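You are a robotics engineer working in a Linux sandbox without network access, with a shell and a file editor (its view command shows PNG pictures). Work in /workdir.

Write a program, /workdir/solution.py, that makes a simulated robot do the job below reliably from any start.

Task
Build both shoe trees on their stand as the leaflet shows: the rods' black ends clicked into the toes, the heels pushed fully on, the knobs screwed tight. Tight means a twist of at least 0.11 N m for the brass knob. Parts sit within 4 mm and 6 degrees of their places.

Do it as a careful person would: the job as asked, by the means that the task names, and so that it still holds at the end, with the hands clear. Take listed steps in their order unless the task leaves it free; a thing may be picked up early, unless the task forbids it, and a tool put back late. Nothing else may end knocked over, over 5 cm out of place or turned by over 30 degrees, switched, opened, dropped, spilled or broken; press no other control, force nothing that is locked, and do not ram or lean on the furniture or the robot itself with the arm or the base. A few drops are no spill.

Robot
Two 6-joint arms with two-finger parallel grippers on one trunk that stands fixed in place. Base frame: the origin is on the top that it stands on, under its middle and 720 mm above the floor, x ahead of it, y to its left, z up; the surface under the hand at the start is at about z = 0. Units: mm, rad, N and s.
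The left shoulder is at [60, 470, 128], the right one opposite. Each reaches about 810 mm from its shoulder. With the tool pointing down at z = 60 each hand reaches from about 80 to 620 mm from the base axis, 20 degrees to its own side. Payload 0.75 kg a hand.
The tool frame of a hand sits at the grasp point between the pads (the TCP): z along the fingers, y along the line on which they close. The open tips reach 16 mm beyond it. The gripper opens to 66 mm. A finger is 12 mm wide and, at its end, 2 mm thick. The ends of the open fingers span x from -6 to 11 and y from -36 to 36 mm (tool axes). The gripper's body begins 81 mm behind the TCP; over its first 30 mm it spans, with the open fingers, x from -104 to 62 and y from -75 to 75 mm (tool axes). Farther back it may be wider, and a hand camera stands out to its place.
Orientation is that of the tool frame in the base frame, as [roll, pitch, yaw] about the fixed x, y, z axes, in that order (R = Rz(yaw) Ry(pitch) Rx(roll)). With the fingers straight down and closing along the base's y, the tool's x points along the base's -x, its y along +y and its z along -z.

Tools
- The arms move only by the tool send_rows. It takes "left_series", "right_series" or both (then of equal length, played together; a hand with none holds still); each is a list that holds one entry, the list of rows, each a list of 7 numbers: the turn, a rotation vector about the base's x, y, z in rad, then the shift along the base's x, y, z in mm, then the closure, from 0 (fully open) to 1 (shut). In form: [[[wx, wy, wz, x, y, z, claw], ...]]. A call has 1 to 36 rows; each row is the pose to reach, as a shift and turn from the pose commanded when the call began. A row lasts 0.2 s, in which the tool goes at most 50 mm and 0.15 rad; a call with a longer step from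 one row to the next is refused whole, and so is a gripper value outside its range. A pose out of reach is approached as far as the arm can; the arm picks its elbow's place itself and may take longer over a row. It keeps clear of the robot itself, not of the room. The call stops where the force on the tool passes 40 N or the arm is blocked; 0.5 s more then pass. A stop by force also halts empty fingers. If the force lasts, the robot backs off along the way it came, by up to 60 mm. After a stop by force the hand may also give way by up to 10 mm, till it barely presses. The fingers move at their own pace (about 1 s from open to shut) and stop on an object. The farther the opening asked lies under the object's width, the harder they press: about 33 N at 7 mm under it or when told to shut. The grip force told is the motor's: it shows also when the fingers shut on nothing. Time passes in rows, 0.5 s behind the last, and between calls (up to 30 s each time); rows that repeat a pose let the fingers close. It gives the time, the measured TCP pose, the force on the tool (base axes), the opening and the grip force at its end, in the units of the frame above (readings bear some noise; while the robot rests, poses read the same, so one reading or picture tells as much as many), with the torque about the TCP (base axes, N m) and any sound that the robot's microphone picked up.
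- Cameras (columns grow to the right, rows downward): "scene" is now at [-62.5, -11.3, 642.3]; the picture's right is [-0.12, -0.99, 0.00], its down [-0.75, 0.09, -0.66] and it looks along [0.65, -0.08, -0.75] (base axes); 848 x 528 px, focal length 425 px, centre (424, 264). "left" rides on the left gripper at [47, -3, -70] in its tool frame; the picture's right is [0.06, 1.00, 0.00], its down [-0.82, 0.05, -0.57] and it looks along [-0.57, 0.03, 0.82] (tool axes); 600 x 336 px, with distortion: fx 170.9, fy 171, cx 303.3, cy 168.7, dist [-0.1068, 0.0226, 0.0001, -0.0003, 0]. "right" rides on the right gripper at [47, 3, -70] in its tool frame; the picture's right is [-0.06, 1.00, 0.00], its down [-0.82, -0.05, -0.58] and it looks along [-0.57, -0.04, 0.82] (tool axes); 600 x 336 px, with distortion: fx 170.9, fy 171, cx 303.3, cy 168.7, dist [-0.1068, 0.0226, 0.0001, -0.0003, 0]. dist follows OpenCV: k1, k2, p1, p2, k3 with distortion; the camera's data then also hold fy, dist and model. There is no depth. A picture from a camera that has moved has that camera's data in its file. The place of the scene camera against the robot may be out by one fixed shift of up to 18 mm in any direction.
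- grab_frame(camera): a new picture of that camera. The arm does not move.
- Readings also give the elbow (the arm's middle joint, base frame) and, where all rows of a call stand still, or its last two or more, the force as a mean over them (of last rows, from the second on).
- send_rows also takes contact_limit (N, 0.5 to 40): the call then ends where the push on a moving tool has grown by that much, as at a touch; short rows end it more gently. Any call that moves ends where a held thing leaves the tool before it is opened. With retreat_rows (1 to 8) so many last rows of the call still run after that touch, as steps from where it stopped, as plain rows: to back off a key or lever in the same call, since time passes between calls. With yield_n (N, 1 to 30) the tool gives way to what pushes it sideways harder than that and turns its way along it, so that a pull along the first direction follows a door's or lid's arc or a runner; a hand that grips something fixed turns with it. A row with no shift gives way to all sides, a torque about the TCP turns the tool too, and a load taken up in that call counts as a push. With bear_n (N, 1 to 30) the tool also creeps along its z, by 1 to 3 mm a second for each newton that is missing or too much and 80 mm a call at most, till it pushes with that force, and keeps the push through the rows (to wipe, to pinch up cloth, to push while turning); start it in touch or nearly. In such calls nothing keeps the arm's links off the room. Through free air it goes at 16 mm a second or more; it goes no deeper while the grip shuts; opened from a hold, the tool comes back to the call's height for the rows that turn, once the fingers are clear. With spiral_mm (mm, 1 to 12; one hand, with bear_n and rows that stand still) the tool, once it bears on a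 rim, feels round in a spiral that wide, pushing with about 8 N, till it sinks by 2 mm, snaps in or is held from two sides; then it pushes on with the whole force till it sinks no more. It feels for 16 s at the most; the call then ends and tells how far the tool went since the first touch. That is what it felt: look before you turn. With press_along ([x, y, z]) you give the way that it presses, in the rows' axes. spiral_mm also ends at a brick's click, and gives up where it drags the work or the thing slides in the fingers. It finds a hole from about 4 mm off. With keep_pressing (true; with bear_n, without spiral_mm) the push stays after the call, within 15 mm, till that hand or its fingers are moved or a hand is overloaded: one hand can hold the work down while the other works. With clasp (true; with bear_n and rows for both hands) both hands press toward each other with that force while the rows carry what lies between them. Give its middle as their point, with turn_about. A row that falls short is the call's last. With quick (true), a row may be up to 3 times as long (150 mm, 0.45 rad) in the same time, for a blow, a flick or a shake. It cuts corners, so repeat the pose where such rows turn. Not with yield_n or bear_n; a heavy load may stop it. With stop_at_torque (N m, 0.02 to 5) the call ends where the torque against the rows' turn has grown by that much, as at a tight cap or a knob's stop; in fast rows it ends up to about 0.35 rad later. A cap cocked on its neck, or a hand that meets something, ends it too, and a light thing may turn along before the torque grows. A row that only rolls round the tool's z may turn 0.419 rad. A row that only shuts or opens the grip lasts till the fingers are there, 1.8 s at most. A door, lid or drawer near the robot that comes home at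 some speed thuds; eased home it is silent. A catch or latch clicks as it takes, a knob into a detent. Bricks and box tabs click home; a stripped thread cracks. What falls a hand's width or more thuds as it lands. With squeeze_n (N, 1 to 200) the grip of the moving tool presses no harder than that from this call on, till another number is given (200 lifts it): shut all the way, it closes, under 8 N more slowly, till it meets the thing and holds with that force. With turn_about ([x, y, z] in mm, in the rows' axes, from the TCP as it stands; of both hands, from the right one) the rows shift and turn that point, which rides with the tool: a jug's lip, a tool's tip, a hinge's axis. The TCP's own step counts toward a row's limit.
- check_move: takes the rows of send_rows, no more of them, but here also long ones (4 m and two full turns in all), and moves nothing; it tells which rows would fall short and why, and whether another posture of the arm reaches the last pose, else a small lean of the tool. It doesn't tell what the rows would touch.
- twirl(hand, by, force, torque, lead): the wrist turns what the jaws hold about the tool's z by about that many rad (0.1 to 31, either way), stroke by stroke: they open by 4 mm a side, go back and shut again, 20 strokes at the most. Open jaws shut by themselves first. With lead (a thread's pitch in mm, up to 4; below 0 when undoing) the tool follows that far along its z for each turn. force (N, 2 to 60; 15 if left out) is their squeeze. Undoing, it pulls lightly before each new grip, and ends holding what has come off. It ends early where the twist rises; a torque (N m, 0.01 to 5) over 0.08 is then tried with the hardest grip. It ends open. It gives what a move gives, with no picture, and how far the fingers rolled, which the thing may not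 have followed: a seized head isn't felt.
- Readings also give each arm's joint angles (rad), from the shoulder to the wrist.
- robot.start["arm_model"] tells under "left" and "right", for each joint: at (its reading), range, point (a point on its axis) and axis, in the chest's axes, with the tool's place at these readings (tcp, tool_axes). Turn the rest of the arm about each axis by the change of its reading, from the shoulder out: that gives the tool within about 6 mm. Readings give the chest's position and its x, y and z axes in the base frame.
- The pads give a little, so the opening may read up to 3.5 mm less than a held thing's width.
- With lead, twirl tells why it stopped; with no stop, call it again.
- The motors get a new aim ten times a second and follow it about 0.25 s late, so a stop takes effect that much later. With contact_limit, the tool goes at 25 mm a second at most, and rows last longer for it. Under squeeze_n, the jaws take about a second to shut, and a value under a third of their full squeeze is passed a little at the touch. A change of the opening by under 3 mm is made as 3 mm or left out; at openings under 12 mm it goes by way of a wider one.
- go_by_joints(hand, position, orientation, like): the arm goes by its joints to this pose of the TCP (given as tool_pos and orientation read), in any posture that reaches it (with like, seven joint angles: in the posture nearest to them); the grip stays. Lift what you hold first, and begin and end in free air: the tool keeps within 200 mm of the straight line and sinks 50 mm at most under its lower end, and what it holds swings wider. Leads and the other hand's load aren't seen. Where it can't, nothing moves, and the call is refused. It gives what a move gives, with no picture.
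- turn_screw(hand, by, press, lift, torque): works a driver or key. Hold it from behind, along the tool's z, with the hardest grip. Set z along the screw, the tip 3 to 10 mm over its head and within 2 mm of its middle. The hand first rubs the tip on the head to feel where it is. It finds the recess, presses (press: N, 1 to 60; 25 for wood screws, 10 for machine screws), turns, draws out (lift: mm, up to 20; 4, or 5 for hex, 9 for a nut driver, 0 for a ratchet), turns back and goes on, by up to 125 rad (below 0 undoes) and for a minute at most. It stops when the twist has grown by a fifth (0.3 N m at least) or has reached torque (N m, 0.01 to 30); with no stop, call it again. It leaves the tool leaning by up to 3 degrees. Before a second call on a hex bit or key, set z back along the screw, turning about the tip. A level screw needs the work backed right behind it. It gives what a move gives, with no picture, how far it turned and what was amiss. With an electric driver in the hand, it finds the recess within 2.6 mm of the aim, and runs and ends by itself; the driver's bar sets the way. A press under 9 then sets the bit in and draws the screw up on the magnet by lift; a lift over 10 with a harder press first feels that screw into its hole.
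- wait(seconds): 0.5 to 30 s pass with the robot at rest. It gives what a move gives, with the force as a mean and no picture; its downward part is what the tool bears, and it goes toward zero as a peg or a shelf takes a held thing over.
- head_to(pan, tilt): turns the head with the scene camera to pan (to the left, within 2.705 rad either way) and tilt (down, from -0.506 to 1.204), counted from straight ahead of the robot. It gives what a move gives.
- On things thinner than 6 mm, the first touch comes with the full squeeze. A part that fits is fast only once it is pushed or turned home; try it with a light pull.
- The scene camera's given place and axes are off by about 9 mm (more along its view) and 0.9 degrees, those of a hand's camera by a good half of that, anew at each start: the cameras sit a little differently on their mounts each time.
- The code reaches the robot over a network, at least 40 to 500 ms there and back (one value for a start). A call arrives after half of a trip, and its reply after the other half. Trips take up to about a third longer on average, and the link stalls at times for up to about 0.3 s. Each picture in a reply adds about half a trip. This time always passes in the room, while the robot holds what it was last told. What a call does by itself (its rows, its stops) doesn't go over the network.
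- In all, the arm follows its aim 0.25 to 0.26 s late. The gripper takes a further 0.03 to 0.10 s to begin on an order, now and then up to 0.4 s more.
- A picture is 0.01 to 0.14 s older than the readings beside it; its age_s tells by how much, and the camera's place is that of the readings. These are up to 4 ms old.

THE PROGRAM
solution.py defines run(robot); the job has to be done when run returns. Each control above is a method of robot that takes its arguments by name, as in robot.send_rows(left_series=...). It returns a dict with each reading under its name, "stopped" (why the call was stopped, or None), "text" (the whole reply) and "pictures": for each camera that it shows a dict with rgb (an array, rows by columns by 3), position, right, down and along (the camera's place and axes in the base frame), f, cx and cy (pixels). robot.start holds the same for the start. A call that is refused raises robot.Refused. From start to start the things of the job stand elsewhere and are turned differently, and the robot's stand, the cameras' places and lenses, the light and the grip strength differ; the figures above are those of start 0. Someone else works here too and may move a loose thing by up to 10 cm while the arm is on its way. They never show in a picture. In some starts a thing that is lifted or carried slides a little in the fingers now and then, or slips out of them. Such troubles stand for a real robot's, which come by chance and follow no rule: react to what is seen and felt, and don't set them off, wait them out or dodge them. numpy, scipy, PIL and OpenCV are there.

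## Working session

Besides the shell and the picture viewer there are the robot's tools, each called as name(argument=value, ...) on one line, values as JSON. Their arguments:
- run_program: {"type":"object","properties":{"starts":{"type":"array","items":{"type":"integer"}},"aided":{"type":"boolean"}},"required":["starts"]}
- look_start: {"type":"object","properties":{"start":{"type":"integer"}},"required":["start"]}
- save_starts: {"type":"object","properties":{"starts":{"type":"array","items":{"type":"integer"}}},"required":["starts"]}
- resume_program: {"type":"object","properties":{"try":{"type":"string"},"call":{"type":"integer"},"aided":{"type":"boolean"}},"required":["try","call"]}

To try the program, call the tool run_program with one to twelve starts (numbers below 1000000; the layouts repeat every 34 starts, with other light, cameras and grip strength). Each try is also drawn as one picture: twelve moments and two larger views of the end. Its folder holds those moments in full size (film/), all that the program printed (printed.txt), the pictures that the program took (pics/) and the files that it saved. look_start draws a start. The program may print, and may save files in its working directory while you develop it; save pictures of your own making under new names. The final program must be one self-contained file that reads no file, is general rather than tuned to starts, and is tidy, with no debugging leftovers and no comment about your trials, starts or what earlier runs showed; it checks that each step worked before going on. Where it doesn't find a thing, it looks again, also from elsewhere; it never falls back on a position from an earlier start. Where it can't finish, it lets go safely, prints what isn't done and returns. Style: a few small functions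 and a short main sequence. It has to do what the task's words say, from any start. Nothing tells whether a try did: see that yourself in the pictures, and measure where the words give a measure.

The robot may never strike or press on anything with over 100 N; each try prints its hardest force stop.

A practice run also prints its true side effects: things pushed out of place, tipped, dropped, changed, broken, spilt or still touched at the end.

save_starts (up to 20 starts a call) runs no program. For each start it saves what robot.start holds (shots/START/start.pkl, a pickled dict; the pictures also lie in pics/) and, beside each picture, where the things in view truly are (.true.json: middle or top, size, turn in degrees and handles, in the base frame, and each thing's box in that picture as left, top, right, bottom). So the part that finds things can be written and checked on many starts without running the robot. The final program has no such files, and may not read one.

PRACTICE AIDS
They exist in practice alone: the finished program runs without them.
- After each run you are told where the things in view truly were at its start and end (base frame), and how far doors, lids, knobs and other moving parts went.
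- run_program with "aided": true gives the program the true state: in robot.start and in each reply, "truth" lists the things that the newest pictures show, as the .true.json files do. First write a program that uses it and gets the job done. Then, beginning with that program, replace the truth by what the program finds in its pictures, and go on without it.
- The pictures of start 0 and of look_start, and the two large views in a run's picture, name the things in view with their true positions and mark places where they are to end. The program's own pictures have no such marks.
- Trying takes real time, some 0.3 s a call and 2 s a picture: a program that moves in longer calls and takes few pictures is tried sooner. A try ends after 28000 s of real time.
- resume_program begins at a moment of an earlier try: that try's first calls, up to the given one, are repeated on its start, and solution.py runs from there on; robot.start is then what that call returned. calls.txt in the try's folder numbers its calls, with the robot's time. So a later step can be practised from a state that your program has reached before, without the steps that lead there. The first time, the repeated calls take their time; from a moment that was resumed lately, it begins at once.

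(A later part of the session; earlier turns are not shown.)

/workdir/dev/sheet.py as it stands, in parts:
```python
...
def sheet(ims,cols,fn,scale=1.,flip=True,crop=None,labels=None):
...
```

run_program(starts=[4081,4083,4084,4085,4086,4087,4089,4090,4092,4098,4099,4107])

```text
start 4081: the program ran to its end; ended at 1703 s after 922 calls; force stops 1, the hardest at 40 N; side effects: none; picture: runs/030_start4081/film.png
truly, at the start (base frame, mm): cedar toe piece middle [288.0, 232.0, 35.0], turned -5.0 degrees; cedar heel piece middle [177.0, -384.0, 31.0], turned -105.0 degrees; cedar toe piece middle [402.0, 232.0, 35.0], turned 5.0 degrees; cedar heel piece middle [268.0, -422.0, 35.0], turned -90.0 degrees; steel rod middle [271.0, -267.0, 23.0], turned 0.0 degrees; steel rod middle [321.0, -267.0, 23.0], turned 0.0 degrees; brass knob middle [260.0, 334.0, 20.0], turned -172.0 degrees; steel rod middle [371.0, -267.0, 23.0], turned 0.0 degrees; steel rod middle [421.0, -267.0, 23.0], turned 0.0 degrees; brass knob middle [440.0, 338.0, 20.0], turned -80.0 degrees; leaflet middle [619.0, -410.0, 133.0], turned -90.0 degrees; shoe tree stand middle [345.0, -25.0, 29.0], turned -90.0 degrees; grey work board middle [345.0, -25.0, 12.0], turned -90.0 degrees; leaflet middle [609.0, 354.0, 133.0], turned -88.0 degrees; yellow football shirt middle [627.0, -15.0, 35.0], its own corners (two of the hem, then the upper outer ends) [[546.0, -10.0, 2.0], [622.0, 8.0, 1.0], [643.0, -113.0, 1.0], [566.0, 58.0, 3.0]], the middle of its top edge [719.0, -68.0, 2.0], 17% lying open
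truly, at the end (base frame, mm): cedar toe piece middle [289.0, 51.0, 52.0], turned 1.0 degrees; cedar heel piece middle [173.0, -383.0, 31.0], turned -103.0 degrees; cedar toe piece middle [389.0, 51.0, 52.0], turned 1.0 degrees; cedar heel piece middle [394.0, -104.0, 58.0], turned -89.0 degrees; steel rod middle [276.0, -44.0, 46.0], turned 1.0 degrees; steel rod middle [306.0, -44.0, 46.0], turned 1.0 degrees; brass knob middle [256.0, 336.0, 20.0], turned -172.0 degrees; steel rod middle [377.0, -44.0, 46.0], turned 1.0 degrees; steel rod middle [407.0, -43.0, 46.0], turned 1.0 degrees; brass knob middle [437.0, 341.0, 20.0], turned -80.0 degrees; shoe tree stand middle [340.0, -22.0, 29.0], turned -90.0 degrees; grey work board middle [341.0, -22.0, 12.0], turned -90.0 degrees; leaflet middle [609.0, 354.0, 133.0], turned -88.0 degrees; leaflet middle [619.0, -410.0, 133.0], turned -90.0 degrees
Gave up: there is no room to take the heel. Not done: pushing the near heel on, starting the far knob, tightening the far knob, starting the near knob, tightening the near knob, checking the far tree, checking the near tree

start 4083: the program ran to its end; ended at 2546 s after 1206 calls; force stops 1, the hardest at 40 N; side effects: none; picture: runs/030_start4083/film.png
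truly, at the start (base frame, mm): cedar toe piece middle [288.0, 232.0, 35.0], turned -5.0 degrees; cedar heel piece middle [329.0, -439.0, 35.0], turned -34.0 degrees; cedar toe piece middle [402.0, 232.0, 35.0], turned 5.0 degrees; cedar heel piece middle [190.0, -315.0, 34.0], turned -52.0 degrees; steel rod middle [271.0, -267.0, 23.0], turned 0.0 degrees; steel rod middle [321.0, -267.0, 23.0], turned 0.0 degrees; brass knob middle [452.0, 384.0, 20.0], turned 151.0 degrees; steel rod middle [371.0, -267.0, 23.0], turned 0.0 degrees; steel rod middle [421.0, -267.0, 23.0], turned 0.0 degrees; brass knob middle [472.0, 192.0, 20.0], turned 44.0 degrees; shoe tree stand middle [345.0, -25.0, 29.0], turned -90.0 degrees; grey work board middle [345.0, -25.0, 12.0], turned -90.0 degrees; leaflet middle [615.0, 344.0, 133.0], turned -88.0 degrees; yellow football shirt middle [627.0, -15.0, 35.0], its own corners (two of the hem, then the upper outer ends) [[546.0, -11.0, 2.0], [622.0, 8.0, 1.0], [643.0, -113.0, 1.0], [566.0, 58.0, 3.0]], the middle of its top edge [719.0, -68.0, 2.0], 17% lying open
truly, at the end (base frame, mm): cedar toe piece middle [288.0, 46.0, 52.0], turned 1.0 degrees; cedar heel piece middle [291.0, -109.0, 58.0], turned -90.0 degrees; cedar toe piece middle [388.0, 46.0, 52.0], turned 1.0 degrees; cedar heel piece middle [389.0, -109.0, 58.0], turned -90.0 degrees; steel rod middle [275.0, -49.0, 46.0], turned 1.0 degrees; steel rod middle [305.0, -49.0, 46.0], turned 1.0 degrees; brass knob middle [291.0, -109.0, 87.0], turned 16.0 degrees; steel rod middle [374.0, -49.0, 46.0], turned 1.0 degrees; steel rod middle [404.0, -48.0, 46.0], turned 1.0 degrees; brass knob middle [389.0, -109.0, 87.0], turned -81.0 degrees; shoe tree stand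 middle [338.0, -27.0, 29.0], turned -90.0 degrees; grey work board middle [339.0, -27.0, 12.0], turned -90.0 degrees; leaflet middle [615.0, 344.0, 133.0], turned -88.0 degrees; leaflet middle [619.0, -410.0, 133.0], turned -90.0 degrees
Both shoe trees are built.

start 4084: the program ran to its end; ended at 2398 s after 1154 calls; force stops 0; side effects: none; picture: runs/030_start4084/film.png
truly, at the start (base frame, mm): cedar toe piece middle [288.0, 232.0, 35.0], turned -5.0 degrees; cedar heel piece middle [224.0, -340.0, 35.0], turned 178.0 degrees; cedar toe piece middle [402.0, 232.0, 35.0], turned 5.0 degrees; cedar heel piece middle [361.0, -419.0, 35.0], turned 121.0 degrees; steel rod middle [271.0, -267.0, 23.0], turned 0.0 degrees; steel rod middle [321.0, -267.0, 23.0], turned 0.0 degrees; brass knob middle [256.0, 373.0, 20.0], turned -116.0 degrees; steel rod middle [371.0, -267.0, 23.0], turned 0.0 degrees; steel rod middle [421.0, -267.0, 23.0], turned 0.0 degrees; brass knob middle [424.0, 409.0, 11.0], turned 89.0 degrees; shoe tree stand middle [345.0, -25.0, 29.0], turned -90.0 degrees; grey work board middle [345.0, -25.0, 12.0], turned -90.0 degrees; yellow football shirt middle [627.0, -15.0, 35.0], its own corners (two of the hem, then the upper outer ends) [[546.0, -11.0, 2.0], [622.0, 8.0, 1.0], [643.0, -113.0, 1.0], [566.0, 58.0, 3.0]], the middle of its top edge [719.0, -68.0, 2.0], 17% lying open; leaflet middle [618.0, 354.0, 133.0], turned -89.0 degrees; leaflet middle [619.0, -410.0, 133.0], turned -90.0 degrees
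truly, at the end (base frame, mm): cedar toe piece middle [286.0, 45.0, 52.0], turned 1.0 degrees; cedar heel piece middle [387.0, -109.0, 58.0], turned -90.0 degrees; cedar toe piece middle [386.0, 46.0, 52.0], turned 0.0 degrees; cedar heel piece middle [288.0, -110.0, 58.0], turned -91.0 degrees; steel rod middle [272.0, -49.0, 46.0], turned 1.0 degrees; steel rod middle [302.0, -49.0, 46.0], turned 1.0 degrees; brass knob middle [387.0, -109.0, 87.0], turned 94.0 degrees; steel rod middle [372.0, -49.0, 46.0], turned 0.0 degrees; steel rod middle [402.0, -49.0, 46.0], turned 0.0 degrees; brass knob middle [288.0, -110.0, 87.0], turned -56.0 degrees; shoe tree stand middle [336.0, -28.0, 29.0], turned -90.0 degrees; grey work board middle [337.0, -27.0, 12.0], turned -90.0 degrees; leaflet middle [618.0, 354.0, 133.0], turned -89.0 degrees; leaflet middle [619.0, -410.0, 133.0], turned -90.0 degrees
Both shoe trees are built.

start 4085: the program ran to its end; ended at 2404 s after 1139 calls; force stops 2, the hardest at 40 N; side effects: none; picture: runs/030_start4085/film.png
truly, at the start (base frame, mm): cedar toe piece middle [288.0, 282.0, 35.0], turned -5.0 degrees; cedar heel piece middle [213.0, -298.0, 35.0], turned 92.0 degrees; cedar toe piece middle [402.0, 282.0, 35.0], turned 5.0 degrees; cedar heel piece middle [348.0, -443.0, 26.0], turned 151.0 degrees; steel rod middle [271.0, -217.0, 23.0], turned 0.0 degrees; steel rod middle [321.0, -217.0, 23.0], turned 0.0 degrees; brass knob middle [186.0, 332.0, 11.0], turned -88.0 degrees; steel rod middle [371.0, -217.0, 23.0], turned 0.0 degrees; steel rod middle [421.0, -217.0, 23.0], turned 0.0 degrees; brass knob middle [468.0, 415.0, 20.0], turned -33.0 degrees; shoe tree stand middle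 [345.0, 25.0, 29.0], turned -90.0 degrees; grey work board middle [345.0, 25.0, 12.0], turned -90.0 degrees; yellow football shirt middle [627.0, 35.0, 35.0], its own corners (two of the hem, then the upper outer ends) [[546.0, 39.0, 2.0], [622.0, 58.0, 1.0], [643.0, -63.0, 1.0], [566.0, 108.0, 3.0]], the middle of its top edge [719.0, -18.0, 2.0], 17% lying open; leaflet middle [619.0, -360.0, 133.0], turned -90.0 degrees; leaflet middle [616.0, 398.0, 133.0], turned -90.0 degrees
truly, at the end (base frame, mm): cedar toe piece middle [290.0, 97.0, 52.0], turned 1.0 degrees; cedar heel piece middle [392.0, -57.0, 58.0], turned -90.0 degrees; cedar toe piece middle [390.0, 98.0, 52.0], turned 1.0 degrees; cedar heel piece middle [291.0, -57.0, 58.0], turned -89.0 degrees; steel rod middle [276.0, 3.0, 46.0], turned 1.0 degrees; steel rod middle [306.0, 3.0, 46.0], turned 1.0 degrees; brass knob middle [392.0, -57.0, 87.0], turned 134.0 degrees; steel rod middle [376.0, 3.0, 46.0], turned 1.0 degrees; steel rod middle [406.0, 3.0, 46.0], turned 1.0 degrees; brass knob middle [291.0, -57.0, 87.0], turned -173.0 degrees; shoe tree stand middle [340.0, 24.0, 29.0], turned -90.0 degrees; grey work board middle [341.0, 25.0, 12.0], turned -90.0 degrees; leaflet middle [619.0, -360.0, 133.0], turned -90.0 degrees; leaflet middle [616.0, 398.0, 133.0], turned -90.0 degrees
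Both shoe trees are built.

start 4086: the program ran to its end; ended at 2502 s after 1151 calls; force stops 0; side effects: none; picture: runs/030_start4086/film.png
truly, at the start (base frame, mm): cedar toe piece middle [288.0, 182.0, 35.0], turned -5.0 degrees; cedar heel piece middle [205.0, -418.0, 35.0], turned -18.0 degrees; cedar toe piece middle [402.0, 182.0, 35.0], turned 5.0 degrees; cedar heel piece middle [349.0, -424.0, 35.0], turned 137.0 degrees; steel rod middle [271.0, -317.0, 23.0], turned 0.0 degrees; steel rod middle [321.0, -317.0, 23.0], turned 0.0 degrees; brass knob middle [409.0, 337.0, 20.0], turned -131.0 degrees; steel rod middle [371.0, -317.0, 23.0], turned 0.0 degrees; steel rod middle [421.0, -317.0, 23.0], turned 0.0 degrees; brass knob middle [189.0, 213.0, 11.0], turned 138.0 degrees; leaflet middle [619.0, -460.0, 133.0], turned -90.0 degrees; shoe tree stand middle [345.0, -75.0, 29.0], turned -90.0 degrees; grey work board middle [345.0, -75.0, 12.0], turned -90.0 degrees; leaflet middle [619.0, 283.0, 133.0], turned -91.0 degrees; yellow football shirt middle [627.0, -65.0, 35.0], its own corners (two of the hem, then the upper outer ends) [[546.0, -60.0, 2.0], [622.0, -42.0, 1.0], [643.0, -163.0, 1.0], [566.0, 8.0, 3.0]], the middle of its top edge [719.0, -118.0, 2.0], 17% lying open
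truly, at the end (base frame, mm): cedar toe piece middle [288.0, -2.0, 52.0], turned 1.0 degrees; cedar heel piece middle [289.0, -157.0, 58.0], turned -90.0 degrees; cedar toe piece middle [387.0, -2.0, 52.0], turned 0.0 degrees; cedar heel piece middle [388.0, -157.0, 58.0], turned -90.0 degrees; steel rod middle [274.0, -97.0, 46.0], turned 1.0 degrees; steel rod middle [304.0, -97.0, 46.0], turned 1.0 degrees; brass knob middle [289.0, -157.0, 87.0], turned 79.0 degrees; steel rod middle [373.0, -97.0, 46.0], turned 0.0 degrees; steel rod middle [403.0, -97.0, 46.0], turned 0.0 degrees; brass knob middle [388.0, -157.0, 87.0], turned -19.0 degrees; shoe tree stand middle [338.0, -76.0, 29.0], turned -90.0 degrees; grey work board middle [338.0, -75.0, 12.0], turned -90.0 degrees; leaflet middle [619.0, 283.0, 133.0], turned -91.0 degrees
Both shoe trees are built.

start 4087: the program ran to its end; ended at 2379 s after 1147 calls; force stops 0; side effects: none; picture: runs/030_start4087/film.png
truly, at the start (base frame, mm): cedar toe piece middle [288.0, 232.0, 35.0], turned -5.0 degrees; cedar heel piece middle [233.0, -381.0, 35.0], turned 76.0 degrees; cedar toe piece middle [402.0, 232.0, 35.0], turned 5.0 degrees; cedar heel piece middle [413.0, -375.0, 35.0], turned 69.0 degrees; steel rod middle [271.0, -267.0, 23.0], turned 0.0 degrees; steel rod middle [321.0, -267.0, 23.0], turned 0.0 degrees; brass knob middle [461.0, 343.0, 20.0], turned -18.0 degrees; steel rod middle [371.0, -267.0, 23.0], turned 0.0 degrees; steel rod middle [421.0, -267.0, 23.0], turned 0.0 degrees; brass knob middle [239.0, 358.0, 20.0], turned -103.0 degrees; shoe tree stand middle [345.0, -25.0, 29.0], turned -90.0 degrees; grey work board middle [345.0, -25.0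, 12.0], turned -90.0 degrees; leaflet middle [618.0, 351.0, 133.0], turned -89.0 degrees; yellow football shirt middle [627.0, -15.0, 35.0], its own corners (two of the hem, then the upper outer ends) [[546.0, -11.0, 2.0], [622.0, 8.0, 1.0], [643.0, -113.0, 1.0], [566.0, 58.0, 3.0]], the middle of its top edge [719.0, -68.0, 2.0], 17% lying open
truly, at the end (base frame, mm): cedar toe piece middle [290.0, 43.0, 52.0], turned 1.0 degrees; cedar heel piece middle [292.0, -112.0, 58.0], turned -90.0 degrees; cedar toe piece middle [390.0, 44.0, 52.0], turned 1.0 degrees; cedar heel piece middle [392.0, -111.0, 58.0], turned -89.0 degrees; steel rod middle [276.0, -51.0, 46.0], turned 1.0 degrees; steel rod middle [306.0, -51.0, 46.0], turned 1.0 degrees; brass knob middle [292.0, -112.0, 87.0], turned -119.0 degrees; steel rod middle [377.0, -51.0, 46.0], turned 1.0 degrees; steel rod middle [407.0, -51.0, 46.0], turned 1.0 degrees; brass knob middle [392.0, -111.0, 87.0], turned 105.0 degrees; shoe tree stand middle [341.0, -30.0, 29.0], turned -90.0 degrees; grey work board middle [341.0, -29.0, 12.0], turned -90.0 degrees; leaflet middle [618.0, 351.0, 133.0], turned -89.0 degrees; leaflet middle [619.0, -410.0, 133.0], turned -90.0 degrees
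Both shoe trees are built.

start 4089: the program ran to its end; ended at 2804 s after 1159 calls; force stops 0; side effects: none; picture: runs/030_start4089/film.png
truly, at the start (base frame, mm): cedar toe piece middle [288.0, 232.0, 35.0], turned -5.0 degrees; cedar heel piece middle [176.0, -322.0, 31.0], turned -47.0 degrees; cedar toe piece middle [402.0, 232.0, 35.0], turned 5.0 degrees; cedar heel piece middle [409.0, -442.0, 35.0], turned 57.0 degrees; steel rod middle [271.0, -267.0, 23.0], turned 0.0 degrees; steel rod middle [321.0, -267.0, 23.0], turned 0.0 degrees; brass knob middle [341.0, 321.0, 20.0], turned -143.0 degrees; steel rod middle [371.0, -267.0, 23.0], turned 0.0 degrees; steel rod middle [421.0, -267.0, 23.0], turned 0.0 degrees; brass knob middle [460.0, 356.0, 20.0], turned 23.0 degrees; shoe tree stand middle [345.0, -25.0, 29.0], turned -90.0 degrees; grey work board middle [345.0, -25.0, 12.0], turned -90.0 degrees; leaflet middle [613.0, 354.0, 133.0], turned -92.0 degrees; yellow football shirt middle [627.0, -15.0, 35.0], its own corners (two of the hem, then the upper outer ends) [[546.0, -11.0, 2.0], [622.0, 8.0, 1.0], [643.0, -113.0, 1.0], [566.0, 58.0, 3.0]], the middle of its top edge [719.0, -68.0, 2.0], 17% lying open; leaflet middle [619.0, -410.0, 133.0], turned -90.0 degrees
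truly, at the end (base frame, mm): cedar toe piece middle [288.0, 46.0, 52.0], turned 1.0 degrees; cedar heel piece middle [390.0, -109.0, 58.0], turned -90.0 degrees; cedar toe piece middle [389.0, 46.0, 52.0], turned 1.0 degrees; cedar heel piece middle [290.0, -109.0, 58.0], turned -90.0 degrees; steel rod middle [275.0, -49.0, 46.0], turned 1.0 degrees; steel rod middle [305.0, -48.0, 46.0], turned 1.0 degrees; brass knob middle [390.0, -109.0, 87.0], turned 65.0 degrees; steel rod middle [405.0, -48.0, 46.0], turned 1.0 degrees; steel rod middle [375.0, -49.0, 46.0], turned 1.0 degrees; brass knob middle [290.0, -109.0, 87.0], turned -124.0 degrees; shoe tree stand middle [339.0, -27.0, 29.0], turned -90.0 degrees; grey work board middle [340.0, -27.0, 12.0], turned -90.0 degrees; leaflet middle [613.0, 354.0, 133.0], turned -92.0 degrees; leaflet middle [619.0, -410.0, 133.0], turned -90.0 degrees
Both shoe trees are built.

start 4090: the program ran to its end; ended at 2412 s after 1146 calls; force stops 0; side effects: none; picture: runs/030_start4090/film.png
truly, at the start (base frame, mm): cedar toe piece middle [288.0, 232.0, 35.0], turned -5.0 degrees; cedar heel piece middle [306.0, -475.0, 26.0], turned -84.0 degrees; cedar toe piece middle [402.0, 232.0, 35.0], turned 5.0 degrees; cedar heel piece middle [383.0, -441.0, 35.0], turned 110.0 degrees; steel rod middle [271.0, -267.0, 23.0], turned 0.0 degrees; steel rod middle [321.0, -267.0, 23.0], turned 0.0 degrees; brass knob middle [332.0, 349.0, 20.0], turned -64.0 degrees; steel rod middle [371.0, -267.0, 23.0], turned 0.0 degrees; steel rod middle [421.0, -267.0, 23.0], turned 0.0 degrees; brass knob middle [455.0, 371.0, 20.0], turned 99.0 degrees; shoe tree stand middle [345.0, -25.0, 29.0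], turned -90.0 degrees; grey work board middle [345.0, -25.0, 12.0], turned -90.0 degrees; leaflet middle [612.0, 329.0, 133.0], turned -92.0 degrees; yellow football shirt middle [627.0, -15.0, 35.0], its own corners (two of the hem, then the upper outer ends) [[546.0, -11.0, 2.0], [622.0, 8.0, 1.0], [643.0, -113.0, 1.0], [566.0, 58.0, 3.0]], the middle of its top edge [719.0, -68.0, 2.0], 17% lying open; leaflet middle [619.0, -410.0, 133.0], turned -90.0 degrees
truly, at the end (base frame, mm): cedar toe piece middle [289.0, 44.0, 52.0], turned 0.0 degrees; cedar heel piece middle [289.0, -111.0, 58.0], turned -90.0 degrees; cedar toe piece middle [389.0, 44.0, 52.0], turned 1.0 degrees; cedar heel piece middle [391.0, -111.0, 58.0], turned -90.0 degrees; steel rod middle [274.0, -51.0, 46.0], turned 0.0 degrees; steel rod middle [304.0, -51.0, 46.0], turned 0.0 degrees; brass knob middle [391.0, -111.0, 87.0], turned 136.0 degrees; steel rod middle [376.0, -51.0, 46.0], turned 1.0 degrees; steel rod middle [406.0, -51.0, 46.0], turned 1.0 degrees; brass knob middle [289.0, -111.0, 87.0], turned -37.0 degrees; shoe tree stand middle [339.0, -30.0, 29.0], turned -90.0 degrees; grey work board middle [340.0, -29.0, 12.0], turned -90.0 degrees; leaflet middle [612.0, 329.0, 133.0], turned -92.0 degrees; leaflet middle [619.0, -410.0, 133.0], turned -90.0 degrees
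Both shoe trees are built.

start 4092: the program ran to its end; ended at 2546 s after 1159 calls; force stops 2, the hardest at 40 N; side effects: none; picture: runs/030_start4092/film.png
truly, at the start (base frame, mm): cedar toe piece middle [288.0, 232.0, 35.0], turned -5.0 degrees; cedar heel piece middle [282.0, -466.0, 31.0], turned -2.0 degrees; cedar toe piece middle [402.0, 232.0, 35.0], turned 5.0 degrees; cedar heel piece middle [174.0, -294.0, 30.0], turned -150.0 degrees; steel rod middle [271.0, -267.0, 23.0], turned 0.0 degrees; steel rod middle [321.0, -267.0, 23.0], turned 0.0 degrees; brass knob middle [356.0, 350.0, 20.0], turned -134.0 degrees; steel rod middle [371.0, -267.0, 23.0], turned 0.0 degrees; steel rod middle [421.0, -267.0, 23.0], turned 0.0 degrees; brass knob middle [218.0, 369.0, 20.0], turned -3.0 degrees; shoe tree stand middle [345.0, -25.0, 29.0], turned -90.0 degrees; grey work board middle [345.0, -25.0, 12.0], turned -90.0 degrees; yellow football shirt middle [627.0, -15.0, 35.0], its own corners (two of the hem, then the upper outer ends) [[546.0, -11.0, 2.0], [622.0, 8.0, 1.0], [643.0, -113.0, 1.0], [566.0, 58.0, 3.0]], the middle of its top edge [719.0, -68.0, 2.0], 17% lying open; leaflet middle [612.0, 345.0, 133.0], turned -89.0 degrees; leaflet middle [619.0, -410.0, 133.0], turned -90.0 degrees
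truly, at the end (base frame, mm): cedar toe piece middle [287.0, 49.0, 52.0], turned 1.0 degrees; cedar heel piece middle [289.0, -106.0, 58.0], turned -91.0 degrees; cedar toe piece middle [387.0, 49.0, 52.0], turned 1.0 degrees; cedar heel piece middle [388.0, -105.0, 58.0], turned -90.0 degrees; steel rod middle [273.0, -46.0, 46.0], turned 1.0 degrees; steel rod middle [303.0, -45.0, 46.0], turned 1.0 degrees; brass knob middle [289.0, -106.0, 87.0], turned 80.0 degrees; steel rod middle [373.0, -45.0, 46.0], turned 1.0 degrees; steel rod middle [403.0, -45.0, 46.0], turned 1.0 degrees; brass knob middle [388.0, -105.0, 87.0], turned -155.0 degrees; shoe tree stand middle [337.0, -24.0, 29.0], turned -90.0 degrees; grey work board middle [338.0, -25.0, 12.0], turned -90.0 degrees; leaflet middle [612.0, 345.0, 133.0], turned -89.0 degrees; leaflet middle [619.0, -410.0, 133.0], turned -90.0 degrees
Both shoe trees are built.

start 4098: the program ran to its end; ended at 2461 s after 1127 calls; force stops 0; side effects: none; picture: runs/030_start4098/film.png
truly, at the start (base frame, mm): cedar toe piece middle [288.0, 282.0, 35.0], turned -5.0 degrees; cedar heel piece middle [211.0, -413.0, 32.0], turned 80.0 degrees; cedar toe piece middle [402.0, 282.0, 35.0], turned 5.0 degrees; cedar heel piece middle [397.0, -334.0, 35.0], turned -179.0 degrees; steel rod middle [271.0, -217.0, 23.0], turned 0.0 degrees; steel rod middle [321.0, -217.0, 23.0], turned 0.0 degrees; brass knob middle [482.0, 281.0, 20.0], turned -92.0 degrees; steel rod middle [371.0, -217.0, 23.0], turned 0.0 degrees; steel rod middle [421.0, -217.0, 23.0], turned 0.0 degrees; brass knob middle [251.0, 460.0, 11.0], turned -163.0 degrees; shoe tree stand middle [345.0, 25.0,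 29.0], turned -90.0 degrees; grey work board middle [345.0, 25.0, 12.0], turned -90.0 degrees; yellow football shirt middle [627.0, 35.0, 35.0], its own corners (two of the hem, then the upper outer ends) [[546.0, 39.0, 2.0], [622.0, 58.0, 1.0], [643.0, -63.0, 1.0], [566.0, 108.0, 3.0]], the middle of its top edge [719.0, -18.0, 2.0], 17% lying open; leaflet middle [610.0, 405.0, 133.0], turned -89.0 degrees
truly, at the end (base frame, mm): cedar toe piece middle [290.0, 93.0, 52.0], turned 1.0 degrees; cedar heel piece middle [292.0, -62.0, 58.0], turned -89.0 degrees; cedar toe piece middle [390.0, 93.0, 52.0], turned 1.0 degrees; cedar heel piece middle [392.0, -62.0, 58.0], turned -89.0 degrees; steel rod middle [276.0, -2.0, 46.0], turned 1.0 degrees; steel rod middle [306.0, -2.0, 46.0], turned 1.0 degrees; brass knob middle [392.0, -62.0, 87.0], turned 119.0 degrees; steel rod middle [376.0, -2.0, 46.0], turned 1.0 degrees; steel rod middle [406.0, -2.0, 46.0], turned 1.0 degrees; brass knob middle [292.0, -62.0, 87.0], turned 56.0 degrees; shoe tree stand middle [340.0, 20.0, 29.0], turned -90.0 degrees; grey work board middle [341.0, 20.0, 12.0], turned -90.0 degrees; leaflet middle [619.0, -360.0, 133.0], turned -90.0 degrees; leaflet middle [610.0, 405.0, 133.0], turned -89.0 degrees
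Both shoe trees are built.

start 4099: the program ran to its end; ended at 1548 s after 826 calls; force stops 0; side effects: none; picture: runs/030_start4099/film.png
truly, at the start (base frame, mm): cedar toe piece middle [288.0, 282.0, 35.0], turned -5.0 degrees; cedar heel piece middle [341.0, -442.0, 26.0], turned -153.0 degrees; cedar toe piece middle [402.0, 282.0, 35.0], turned 5.0 degrees; cedar heel piece middle [405.0, -346.0, 35.0], turned -90.0 degrees; steel rod middle [271.0, -217.0, 23.0], turned 0.0 degrees; steel rod middle [321.0, -217.0, 23.0], turned 0.0 degrees; brass knob middle [357.0, 397.0, 20.0], turned 162.0 degrees; steel rod middle [371.0, -217.0, 23.0], turned 0.0 degrees; steel rod middle [421.0, -217.0, 23.0], turned 0.0 degrees; brass knob middle [469.0, 380.0, 20.0], turned 127.0 degrees; shoe tree stand middle [345.0, 25.0, 29.0], turned -90.0 degrees; grey work board middle [345.0, 25.0, 12.0], turned -90.0 degrees; yellow football shirt middle [627.0, 35.0, 35.0], its own corners (two of the hem, then the upper outer ends) [[546.0, 39.0, 2.0], [622.0, 58.0, 1.0], [643.0, -63.0, 1.0], [566.0, 108.0, 3.0]], the middle of its top edge [719.0, -18.0, 2.0], 17% lying open; leaflet middle [608.0, 396.0, 133.0], turned -90.0 degrees; leaflet middle [619.0, -360.0, 133.0], turned -90.0 degrees
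truly, at the end (base frame, mm): cedar toe piece middle [289.0, 91.0, 52.0], turned 0.0 degrees; cedar heel piece middle [341.0, -442.0, 26.0], turned -153.0 degrees; cedar toe piece middle [389.0, 89.0, 52.0], turned 0.0 degrees; cedar heel piece middle [399.0, -352.0, 35.0], turned -90.0 degrees; steel rod middle [265.0, -222.0, 23.0], turned 0.0 degrees; steel rod middle [315.0, -222.0, 23.0], turned 0.0 degrees; brass knob middle [354.0, 391.0, 20.0], turned 161.0 degrees; steel rod middle [365.0, -223.0, 23.0], turned 0.0 degrees; steel rod middle [403.0, -14.0, 42.0], turned 1.0 degrees; brass knob middle [466.0, 374.0, 20.0], turned 127.0 degrees; shoe tree stand middle [339.0, 18.0, 29.0], turned -90.0 degrees; leaflet middle [608.0, 396.0, 133.0], turned -90.0 degrees; grey work board middle [340.0, 19.0, 12.0], turned -90.0 degrees; leaflet middle [619.0, -360.0, 133.0], turned -90.0 degrees
Gave up: the rod did not click into the toe. Not done: clicking the first rod into the far toe, clicking the second rod into the far toe, clicking the first rod into the near toe, clicking the second rod into the near toe, pushing the far heel on, pushing the near heel on, starting the far knob, tightening the far knob, starting the near knob, tightening the near knob, checking the far tree, checking the near tree

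start 4107: the program ran to its end; ended at 3008 s after 1170 calls; force stops 1, the hardest at 40 N; side effects: none; picture: runs/030_start4107/film.png
truly, at the start (base frame, mm): cedar toe piece middle [288.0, 232.0, 35.0], turned -5.0 degrees; cedar heel piece middle [275.0, -430.0, 35.0], turned -84.0 degrees; cedar toe piece middle [402.0, 232.0, 35.0], turned 5.0 degrees; cedar heel piece middle [173.0, -311.0, 30.0], turned -126.0 degrees; steel rod middle [271.0, -267.0, 23.0], turned 0.0 degrees; steel rod middle [321.0, -267.0, 23.0], turned 0.0 degrees; brass knob middle [484.0, 357.0, 20.0], turned -138.0 degrees; steel rod middle [371.0, -267.0, 23.0], turned 0.0 degrees; steel rod middle [421.0, -267.0, 23.0], turned 0.0 degrees; brass knob middle [502.0, 90.0, 11.0], turned 161.0 degrees; shoe tree stand middle [345.0, -25.0, 29.0], turned -90.0 degrees; grey work board middle [345.0, -25.0, 12.0], turned -90.0 degrees; leaflet middle [619.0, 360.0, 133.0], turned -90.0 degrees; yellow football shirt middle [627.0, -15.0, 35.0], its own corners (two of the hem, then the upper outer ends) [[546.0, -10.0, 2.0], [622.0, 8.0, 1.0], [643.0, -113.0, 1.0], [566.0, 58.0, 3.0]], the middle of its top edge [719.0, -68.0, 2.0], 17% lying open
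truly, at the end (base frame, mm): cedar toe piece middle [280.0, 44.0, 52.0], turned 1.0 degrees; cedar heel piece middle [382.0, -110.0, 58.0], turned -89.0 degrees; cedar toe piece middle [380.0, 44.0, 52.0], turned 1.0 degrees; cedar heel piece middle [277.0, -133.0, 58.0], turned 91.0 degrees; steel rod middle [267.0, -51.0, 46.0], turned 1.0 degrees; steel rod middle [297.0, -51.0, 46.0], turned 1.0 degrees; brass knob middle [470.0, 356.0, 20.0], turned -138.0 degrees; steel rod middle [366.0, -50.0, 46.0], turned 1.0 degrees; steel rod middle [396.0, -50.0, 46.0], turned 1.0 degrees; brass knob middle [502.0, 90.0, 11.0], turned 161.0 degrees; shoe tree stand middle [331.0, -28.0, 29.0], turned -90.0 degrees; grey work board middle [332.0, -27.0, 12.0], turned -90.0 degrees; leaflet middle [619.0, 360.0, 133.0], turned -90.0 degrees; leaflet middle [619.0, -410.0, 133.0], turned -90.0 degrees
Gave up: the heel was missed. Not done: pushing the near heel on, starting the far knob, tightening the far knob, starting the near knob, tightening the near knob, checking the far tree, checking the near tree
```

```bash
cd /workdir; ls runs/030_start4099 runs/030_start4099/pics | head -20; ls runs/030_start4099/pics | wc -l; sed -n '200,330p' runs/030_start4099/calls.txt | cut -c1-110 | head -140
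```

```text
runs/030_start4099:
calls.txt
film
film.png
pics
printed.txt
solution.py

runs/030_start4099/pics:
000_left.json
000_left.png
000_right.json
000_right.png
000_scene.json
000_scene.png
001_scene.json
001_scene.png
003_left.json
003_left.png
006_right.json
234
200 390.1 s wait
201 390.2 s grab_frame
202 391.5 s check_move
203 393.1 s send_rows
204 401.0 s send_rows
205 402.6 s send_rows
206 403.7 s wait
207 403.8 s grab_frame
208 405.9 s send_rows
209 407.0 s wait
210 407.1 s grab_frame
211 408.6 s send_rows
212 410.1 s send_rows
213 411.5 s send_rows
214 413.1 s send_rows
215 419.3 s send_rows
216 420.4 s wait
217 420.4 s grab_frame
218 422.9 s send_rows
219 424.6 s send_rows
220 425.7 s wait
221 425.7 s grab_frame
222 427.6 s send_rows
223 429.1 s send_rows
224 431.1 s send_rows
225 432.7 s send_rows
226 434.5 s send_rows
227 436.8 s send_rows
228 438.8 s send_rows
229 440.2 s send_rows
230 441.2 s wait
231 441.3 s grab_frame
232 443.2 s send_rows
233 444.6 s send_rows
234 446.6 s send_rows
235 448.3 s send_rows
236 450.1 s send_rows
237 452.3 s send_rows
238 454.3 s send_rows
239 455.8 s send_rows
240 456.8 s wait
241 456.9 s grab_frame
242 458.8 s send_rows
243 460.4 s send_rows
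244 462.2 s send_rows
245 463.9 s send_rows
246 465.7 s send_rows
247 467.9 s send_rows
248 469.9 s send_rows
249 471.4 s send_rows
250 472.4 s wait
251 472.5 s grab_frame
252 474.4 s send_rows
253 475.9 s send_rows
254 477.9 s send_rows
255 479.3 s send_rows
256 481.1 s send_rows
257 483.4 s send_rows
258 485.4 s send_rows
259 486.8 s send_rows
260 487.9 s wait
261 488.0 s grab_frame
262 489.9 s send_rows
263 491.3 s send_rows
264 493.3 s send_rows
265 494.9 s send_rows
266 496.7 s send_rows
267 499.1 s send_rows
268 500.6 s send_rows
269 502.0 s send_rows
270 503.1 s wait
271 503.2 s grab_frame
272 505.4 s send_rows
273 506.9 s send_rows
274 507.9 s wait
275 508.1 s grab_frame
276 509.9 s send_rows
277 511.3 s send_rows
278 513.1 s send_rows
279 514.7 s send_rows
280 516.5 s send_rows
281 518.8 s send_rows
282 520.6 s send_rows
283 522.0 s send_rows
284 523.1 s wait
285 523.2 s grab_frame
286 525.2 s send_rows
287 526.6 s send_rows
288 528.6 s send_rows
289 530.2 s send_rows
290 532.1 s send_rows
291 534.3 s send_rows
292 536.3 s send_rows
293 537.8 s send_rows
294 538.9 s wait
295 539.0 s grab_frame
296 540.9 s send_rows
297 542.3 s send_rows
298 544.1 s send_rows
299 545.7 s send_rows
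300 547.5 s send_rows
301 549.8 s send_rows
302 551.8 s send_rows
303 553.2 s send_rows
304 554.3 s wait
305 554.4 s grab_frame
306 556.2 s send_rows
307 557.6 s send_rows
308 559.7 s send_rows
309 561.3 s send_rows
310 563.1 s send_rows
311 565.3 s send_rows
312 567.4 s send_rows
313 568.8 s send_rows
314 569.9 s wait
315 570.0 s grab_frame
316 571.8 s send_rows
317 573.4 s send_rows
318 575.5 s send_rows
319 577.0 s send_rows
320 578.7 s send_rows
321 580.9 s send_rows
322 582.5 s send_rows
323 587.4 s send_rows
324 588.8 s send_rows
325 590.7 s send_rows
326 592.3 s send_rows
327 593.9 s send_rows
328 595.5 s send_rows
329 596.7 s send_rows
330 598.3 s send_rows
```

View /workdir/runs/030_start4099/film.png

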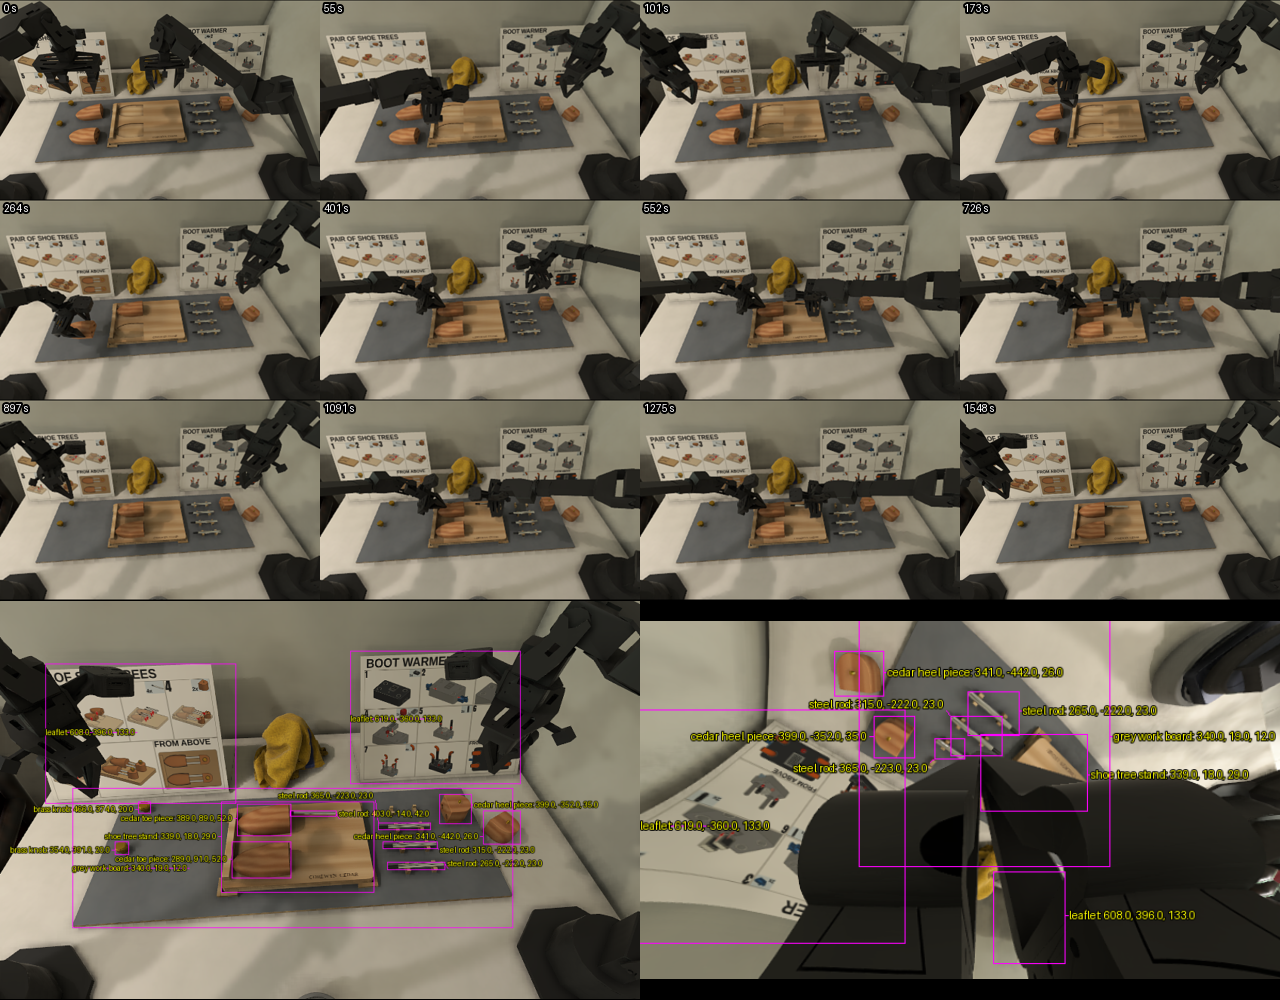

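```bash
cd /workdir; ls runs/030_start4099/pics | grep right.png | tr '\n' ' '; echo; awk '$1>330{printf "%s%s ", (NR%1?"":""), ($4=="send_rows"?".":($4=="grab_frame"?"["$1"]":($4=="wait"?"":substr($4,1,2))))}' runs/030_start4099/calls.txt; cat dev/sheet.py | head -30
```

```text
000_right.png 006_right.png 055_right.png 059_right.png 063_right.png 067_right.png 071_right.png 075_right.png 078_right.png 082_right.png 085_right.png 089_right.png 192_right.png 204_right.png 216_right.png 228_right.png 234_right.png 241_right.png 244_right.png 251_right.png 256_right.png 266_right.png 277_right.png 288_right.png 298_right.png 309_right.png 313_right.png 324_right.png 334_right.png 345_right.png 355_right.png 383_right.png 395_right.png 401_right.png 407_right.png 410_right.png 418_right.png 422_right.png 432_right.png 443_right.png 453_right.png 463_right.png 474_right.png 478_right.png 488_right.png 499_right.png 509_right.png 519_right.png 547_right.png 558_right.png 564_right.png 570_right.png 573_right.png 580_right.png 584_right.png 595_right.png 605_right.png 615_right.png 626_right.png 636_right.png 640_right.png 650_right.png 661_right.png 671_right.png 681_right.png 708_right.png 719_right.png 725_right.png 731_right.png 734_right.png 741_right.png 745_right.png 755_right.png 766_right.png 776_right.png 786_right.png 801_right.png 822_right.png 834_right.png 855_right.png 867_right.png 
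. . . . . . ch . .  [341] . . . . . . . . .  [352] [353] ch . .  [358] ch . . .  [364] .  [367] . . . . .  [374] . .  [378] . . . . . . . .  [388] . . . . . . . .  [398] . . . . . . . .  [408] . . . . . . . .  [418] . . . . . . . .  [428] . .  [432] . . . . . . . .  [442] . . . . . . . .  [452] . . . . . . . .  [462] . . . . . . . .  [472] . . . . . . . . . . . . . . . . . . . . . ch . .  [498] . . . . . . . . .  [509] [510] ch . .  [515] ch . . .  [521] .  [524] . . . . .  [531] . .  [535] . . . . . . . .  [545] . . . . . . . .  [555] . . . . . . . .  [565] . . . . . . . .  [575] . . . . . . . .  [585] . .  [589] . . . . . . . .  [599] . . . . . . . .  [609] . . . . . . . .  [619] . . . . . . . .  [629] . . . . . . . . . . . . . . . . . . . . . ch . .  [655] . . . . . . . . .  [666] [667] ch . .  [672] ch . . .  [678] .  [681] . . . . .  [688] . .  [692] . . . . . . . .  [702] . . . . . . . .  [712] . . . . . . . .  [722] . . . . . . . .  [732] . . . . . . . . . . . .  [746] . . . . . . . . . . . . . . . . ch . .  [767] . . . . . . . . .  [778] . . . . . . . . . . . . . . . . ch . .  [799] . . . . . . . . .  [810] . . . . . . . . . . . . . . . . import cv2,numpy as np,pickle
def sheet(ims,cols,fn,scale=1.,flip=True,crop=None,labels=None):
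    out=[]
    for i,im in enumerate(ims):
        if flip: im=im[::-1,::-1]
        if crop: im=im[crop[1]:crop[3],crop[0]:crop[2]]
        im=cv2.resize(np.ascontiguousarray(im),None,fx=scale,fy=scale,interpolation=cv2.INTER_CUBIC if scale>=1 else cv2.INTER_AREA)
        cv2.putText(im,str(i if labels is None else labels[i]),(3,14),0,.5,(0,255,255),1); out.append(im)
    while len(out)%cols: out.append(out[0]*0)
    cv2.imwrite(fn,np.vstack([np.hstack(out[k:k+cols]) for k in range(0,len(out),cols)])[...,::-1])
def load(run): return pickle.load(open(f'/workdir/runs/{run}/log.pkl','rb'))
```

```bash
cd /workdir; cat > /tmp/w/v1.py <<'E'
import sys; sys.path.insert(0,'/workdir/dev')
from sheet import *
run=sys.argv[1]; mode=sys.argv[2]
ims=[cv2.imread(f'/workdir/runs/{run}/pics/{n}_right.png')[...,::-1] for n in sys.argv[3:]]
ims=[np.uint8(255*(im/255)**.7) for im in ims]
if mode=='z': sheet(ims,5,'/workdir/v/a.png',3,False,(250,110,360,250),sys.argv[3:])
else: sheet(ims,3,'/workdir/v/a.png',.85,False,None,sys.argv[3:])
E
python /tmp/w/v1.py 030_start4099 z 251 256 266 277 288 418 422 432 443 786; cp v/a.png v/b.png; python /tmp/w/v1.py 030_start4099 f 192 204 228 244 256 395 786 801 834
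```

```text
(no output)
```

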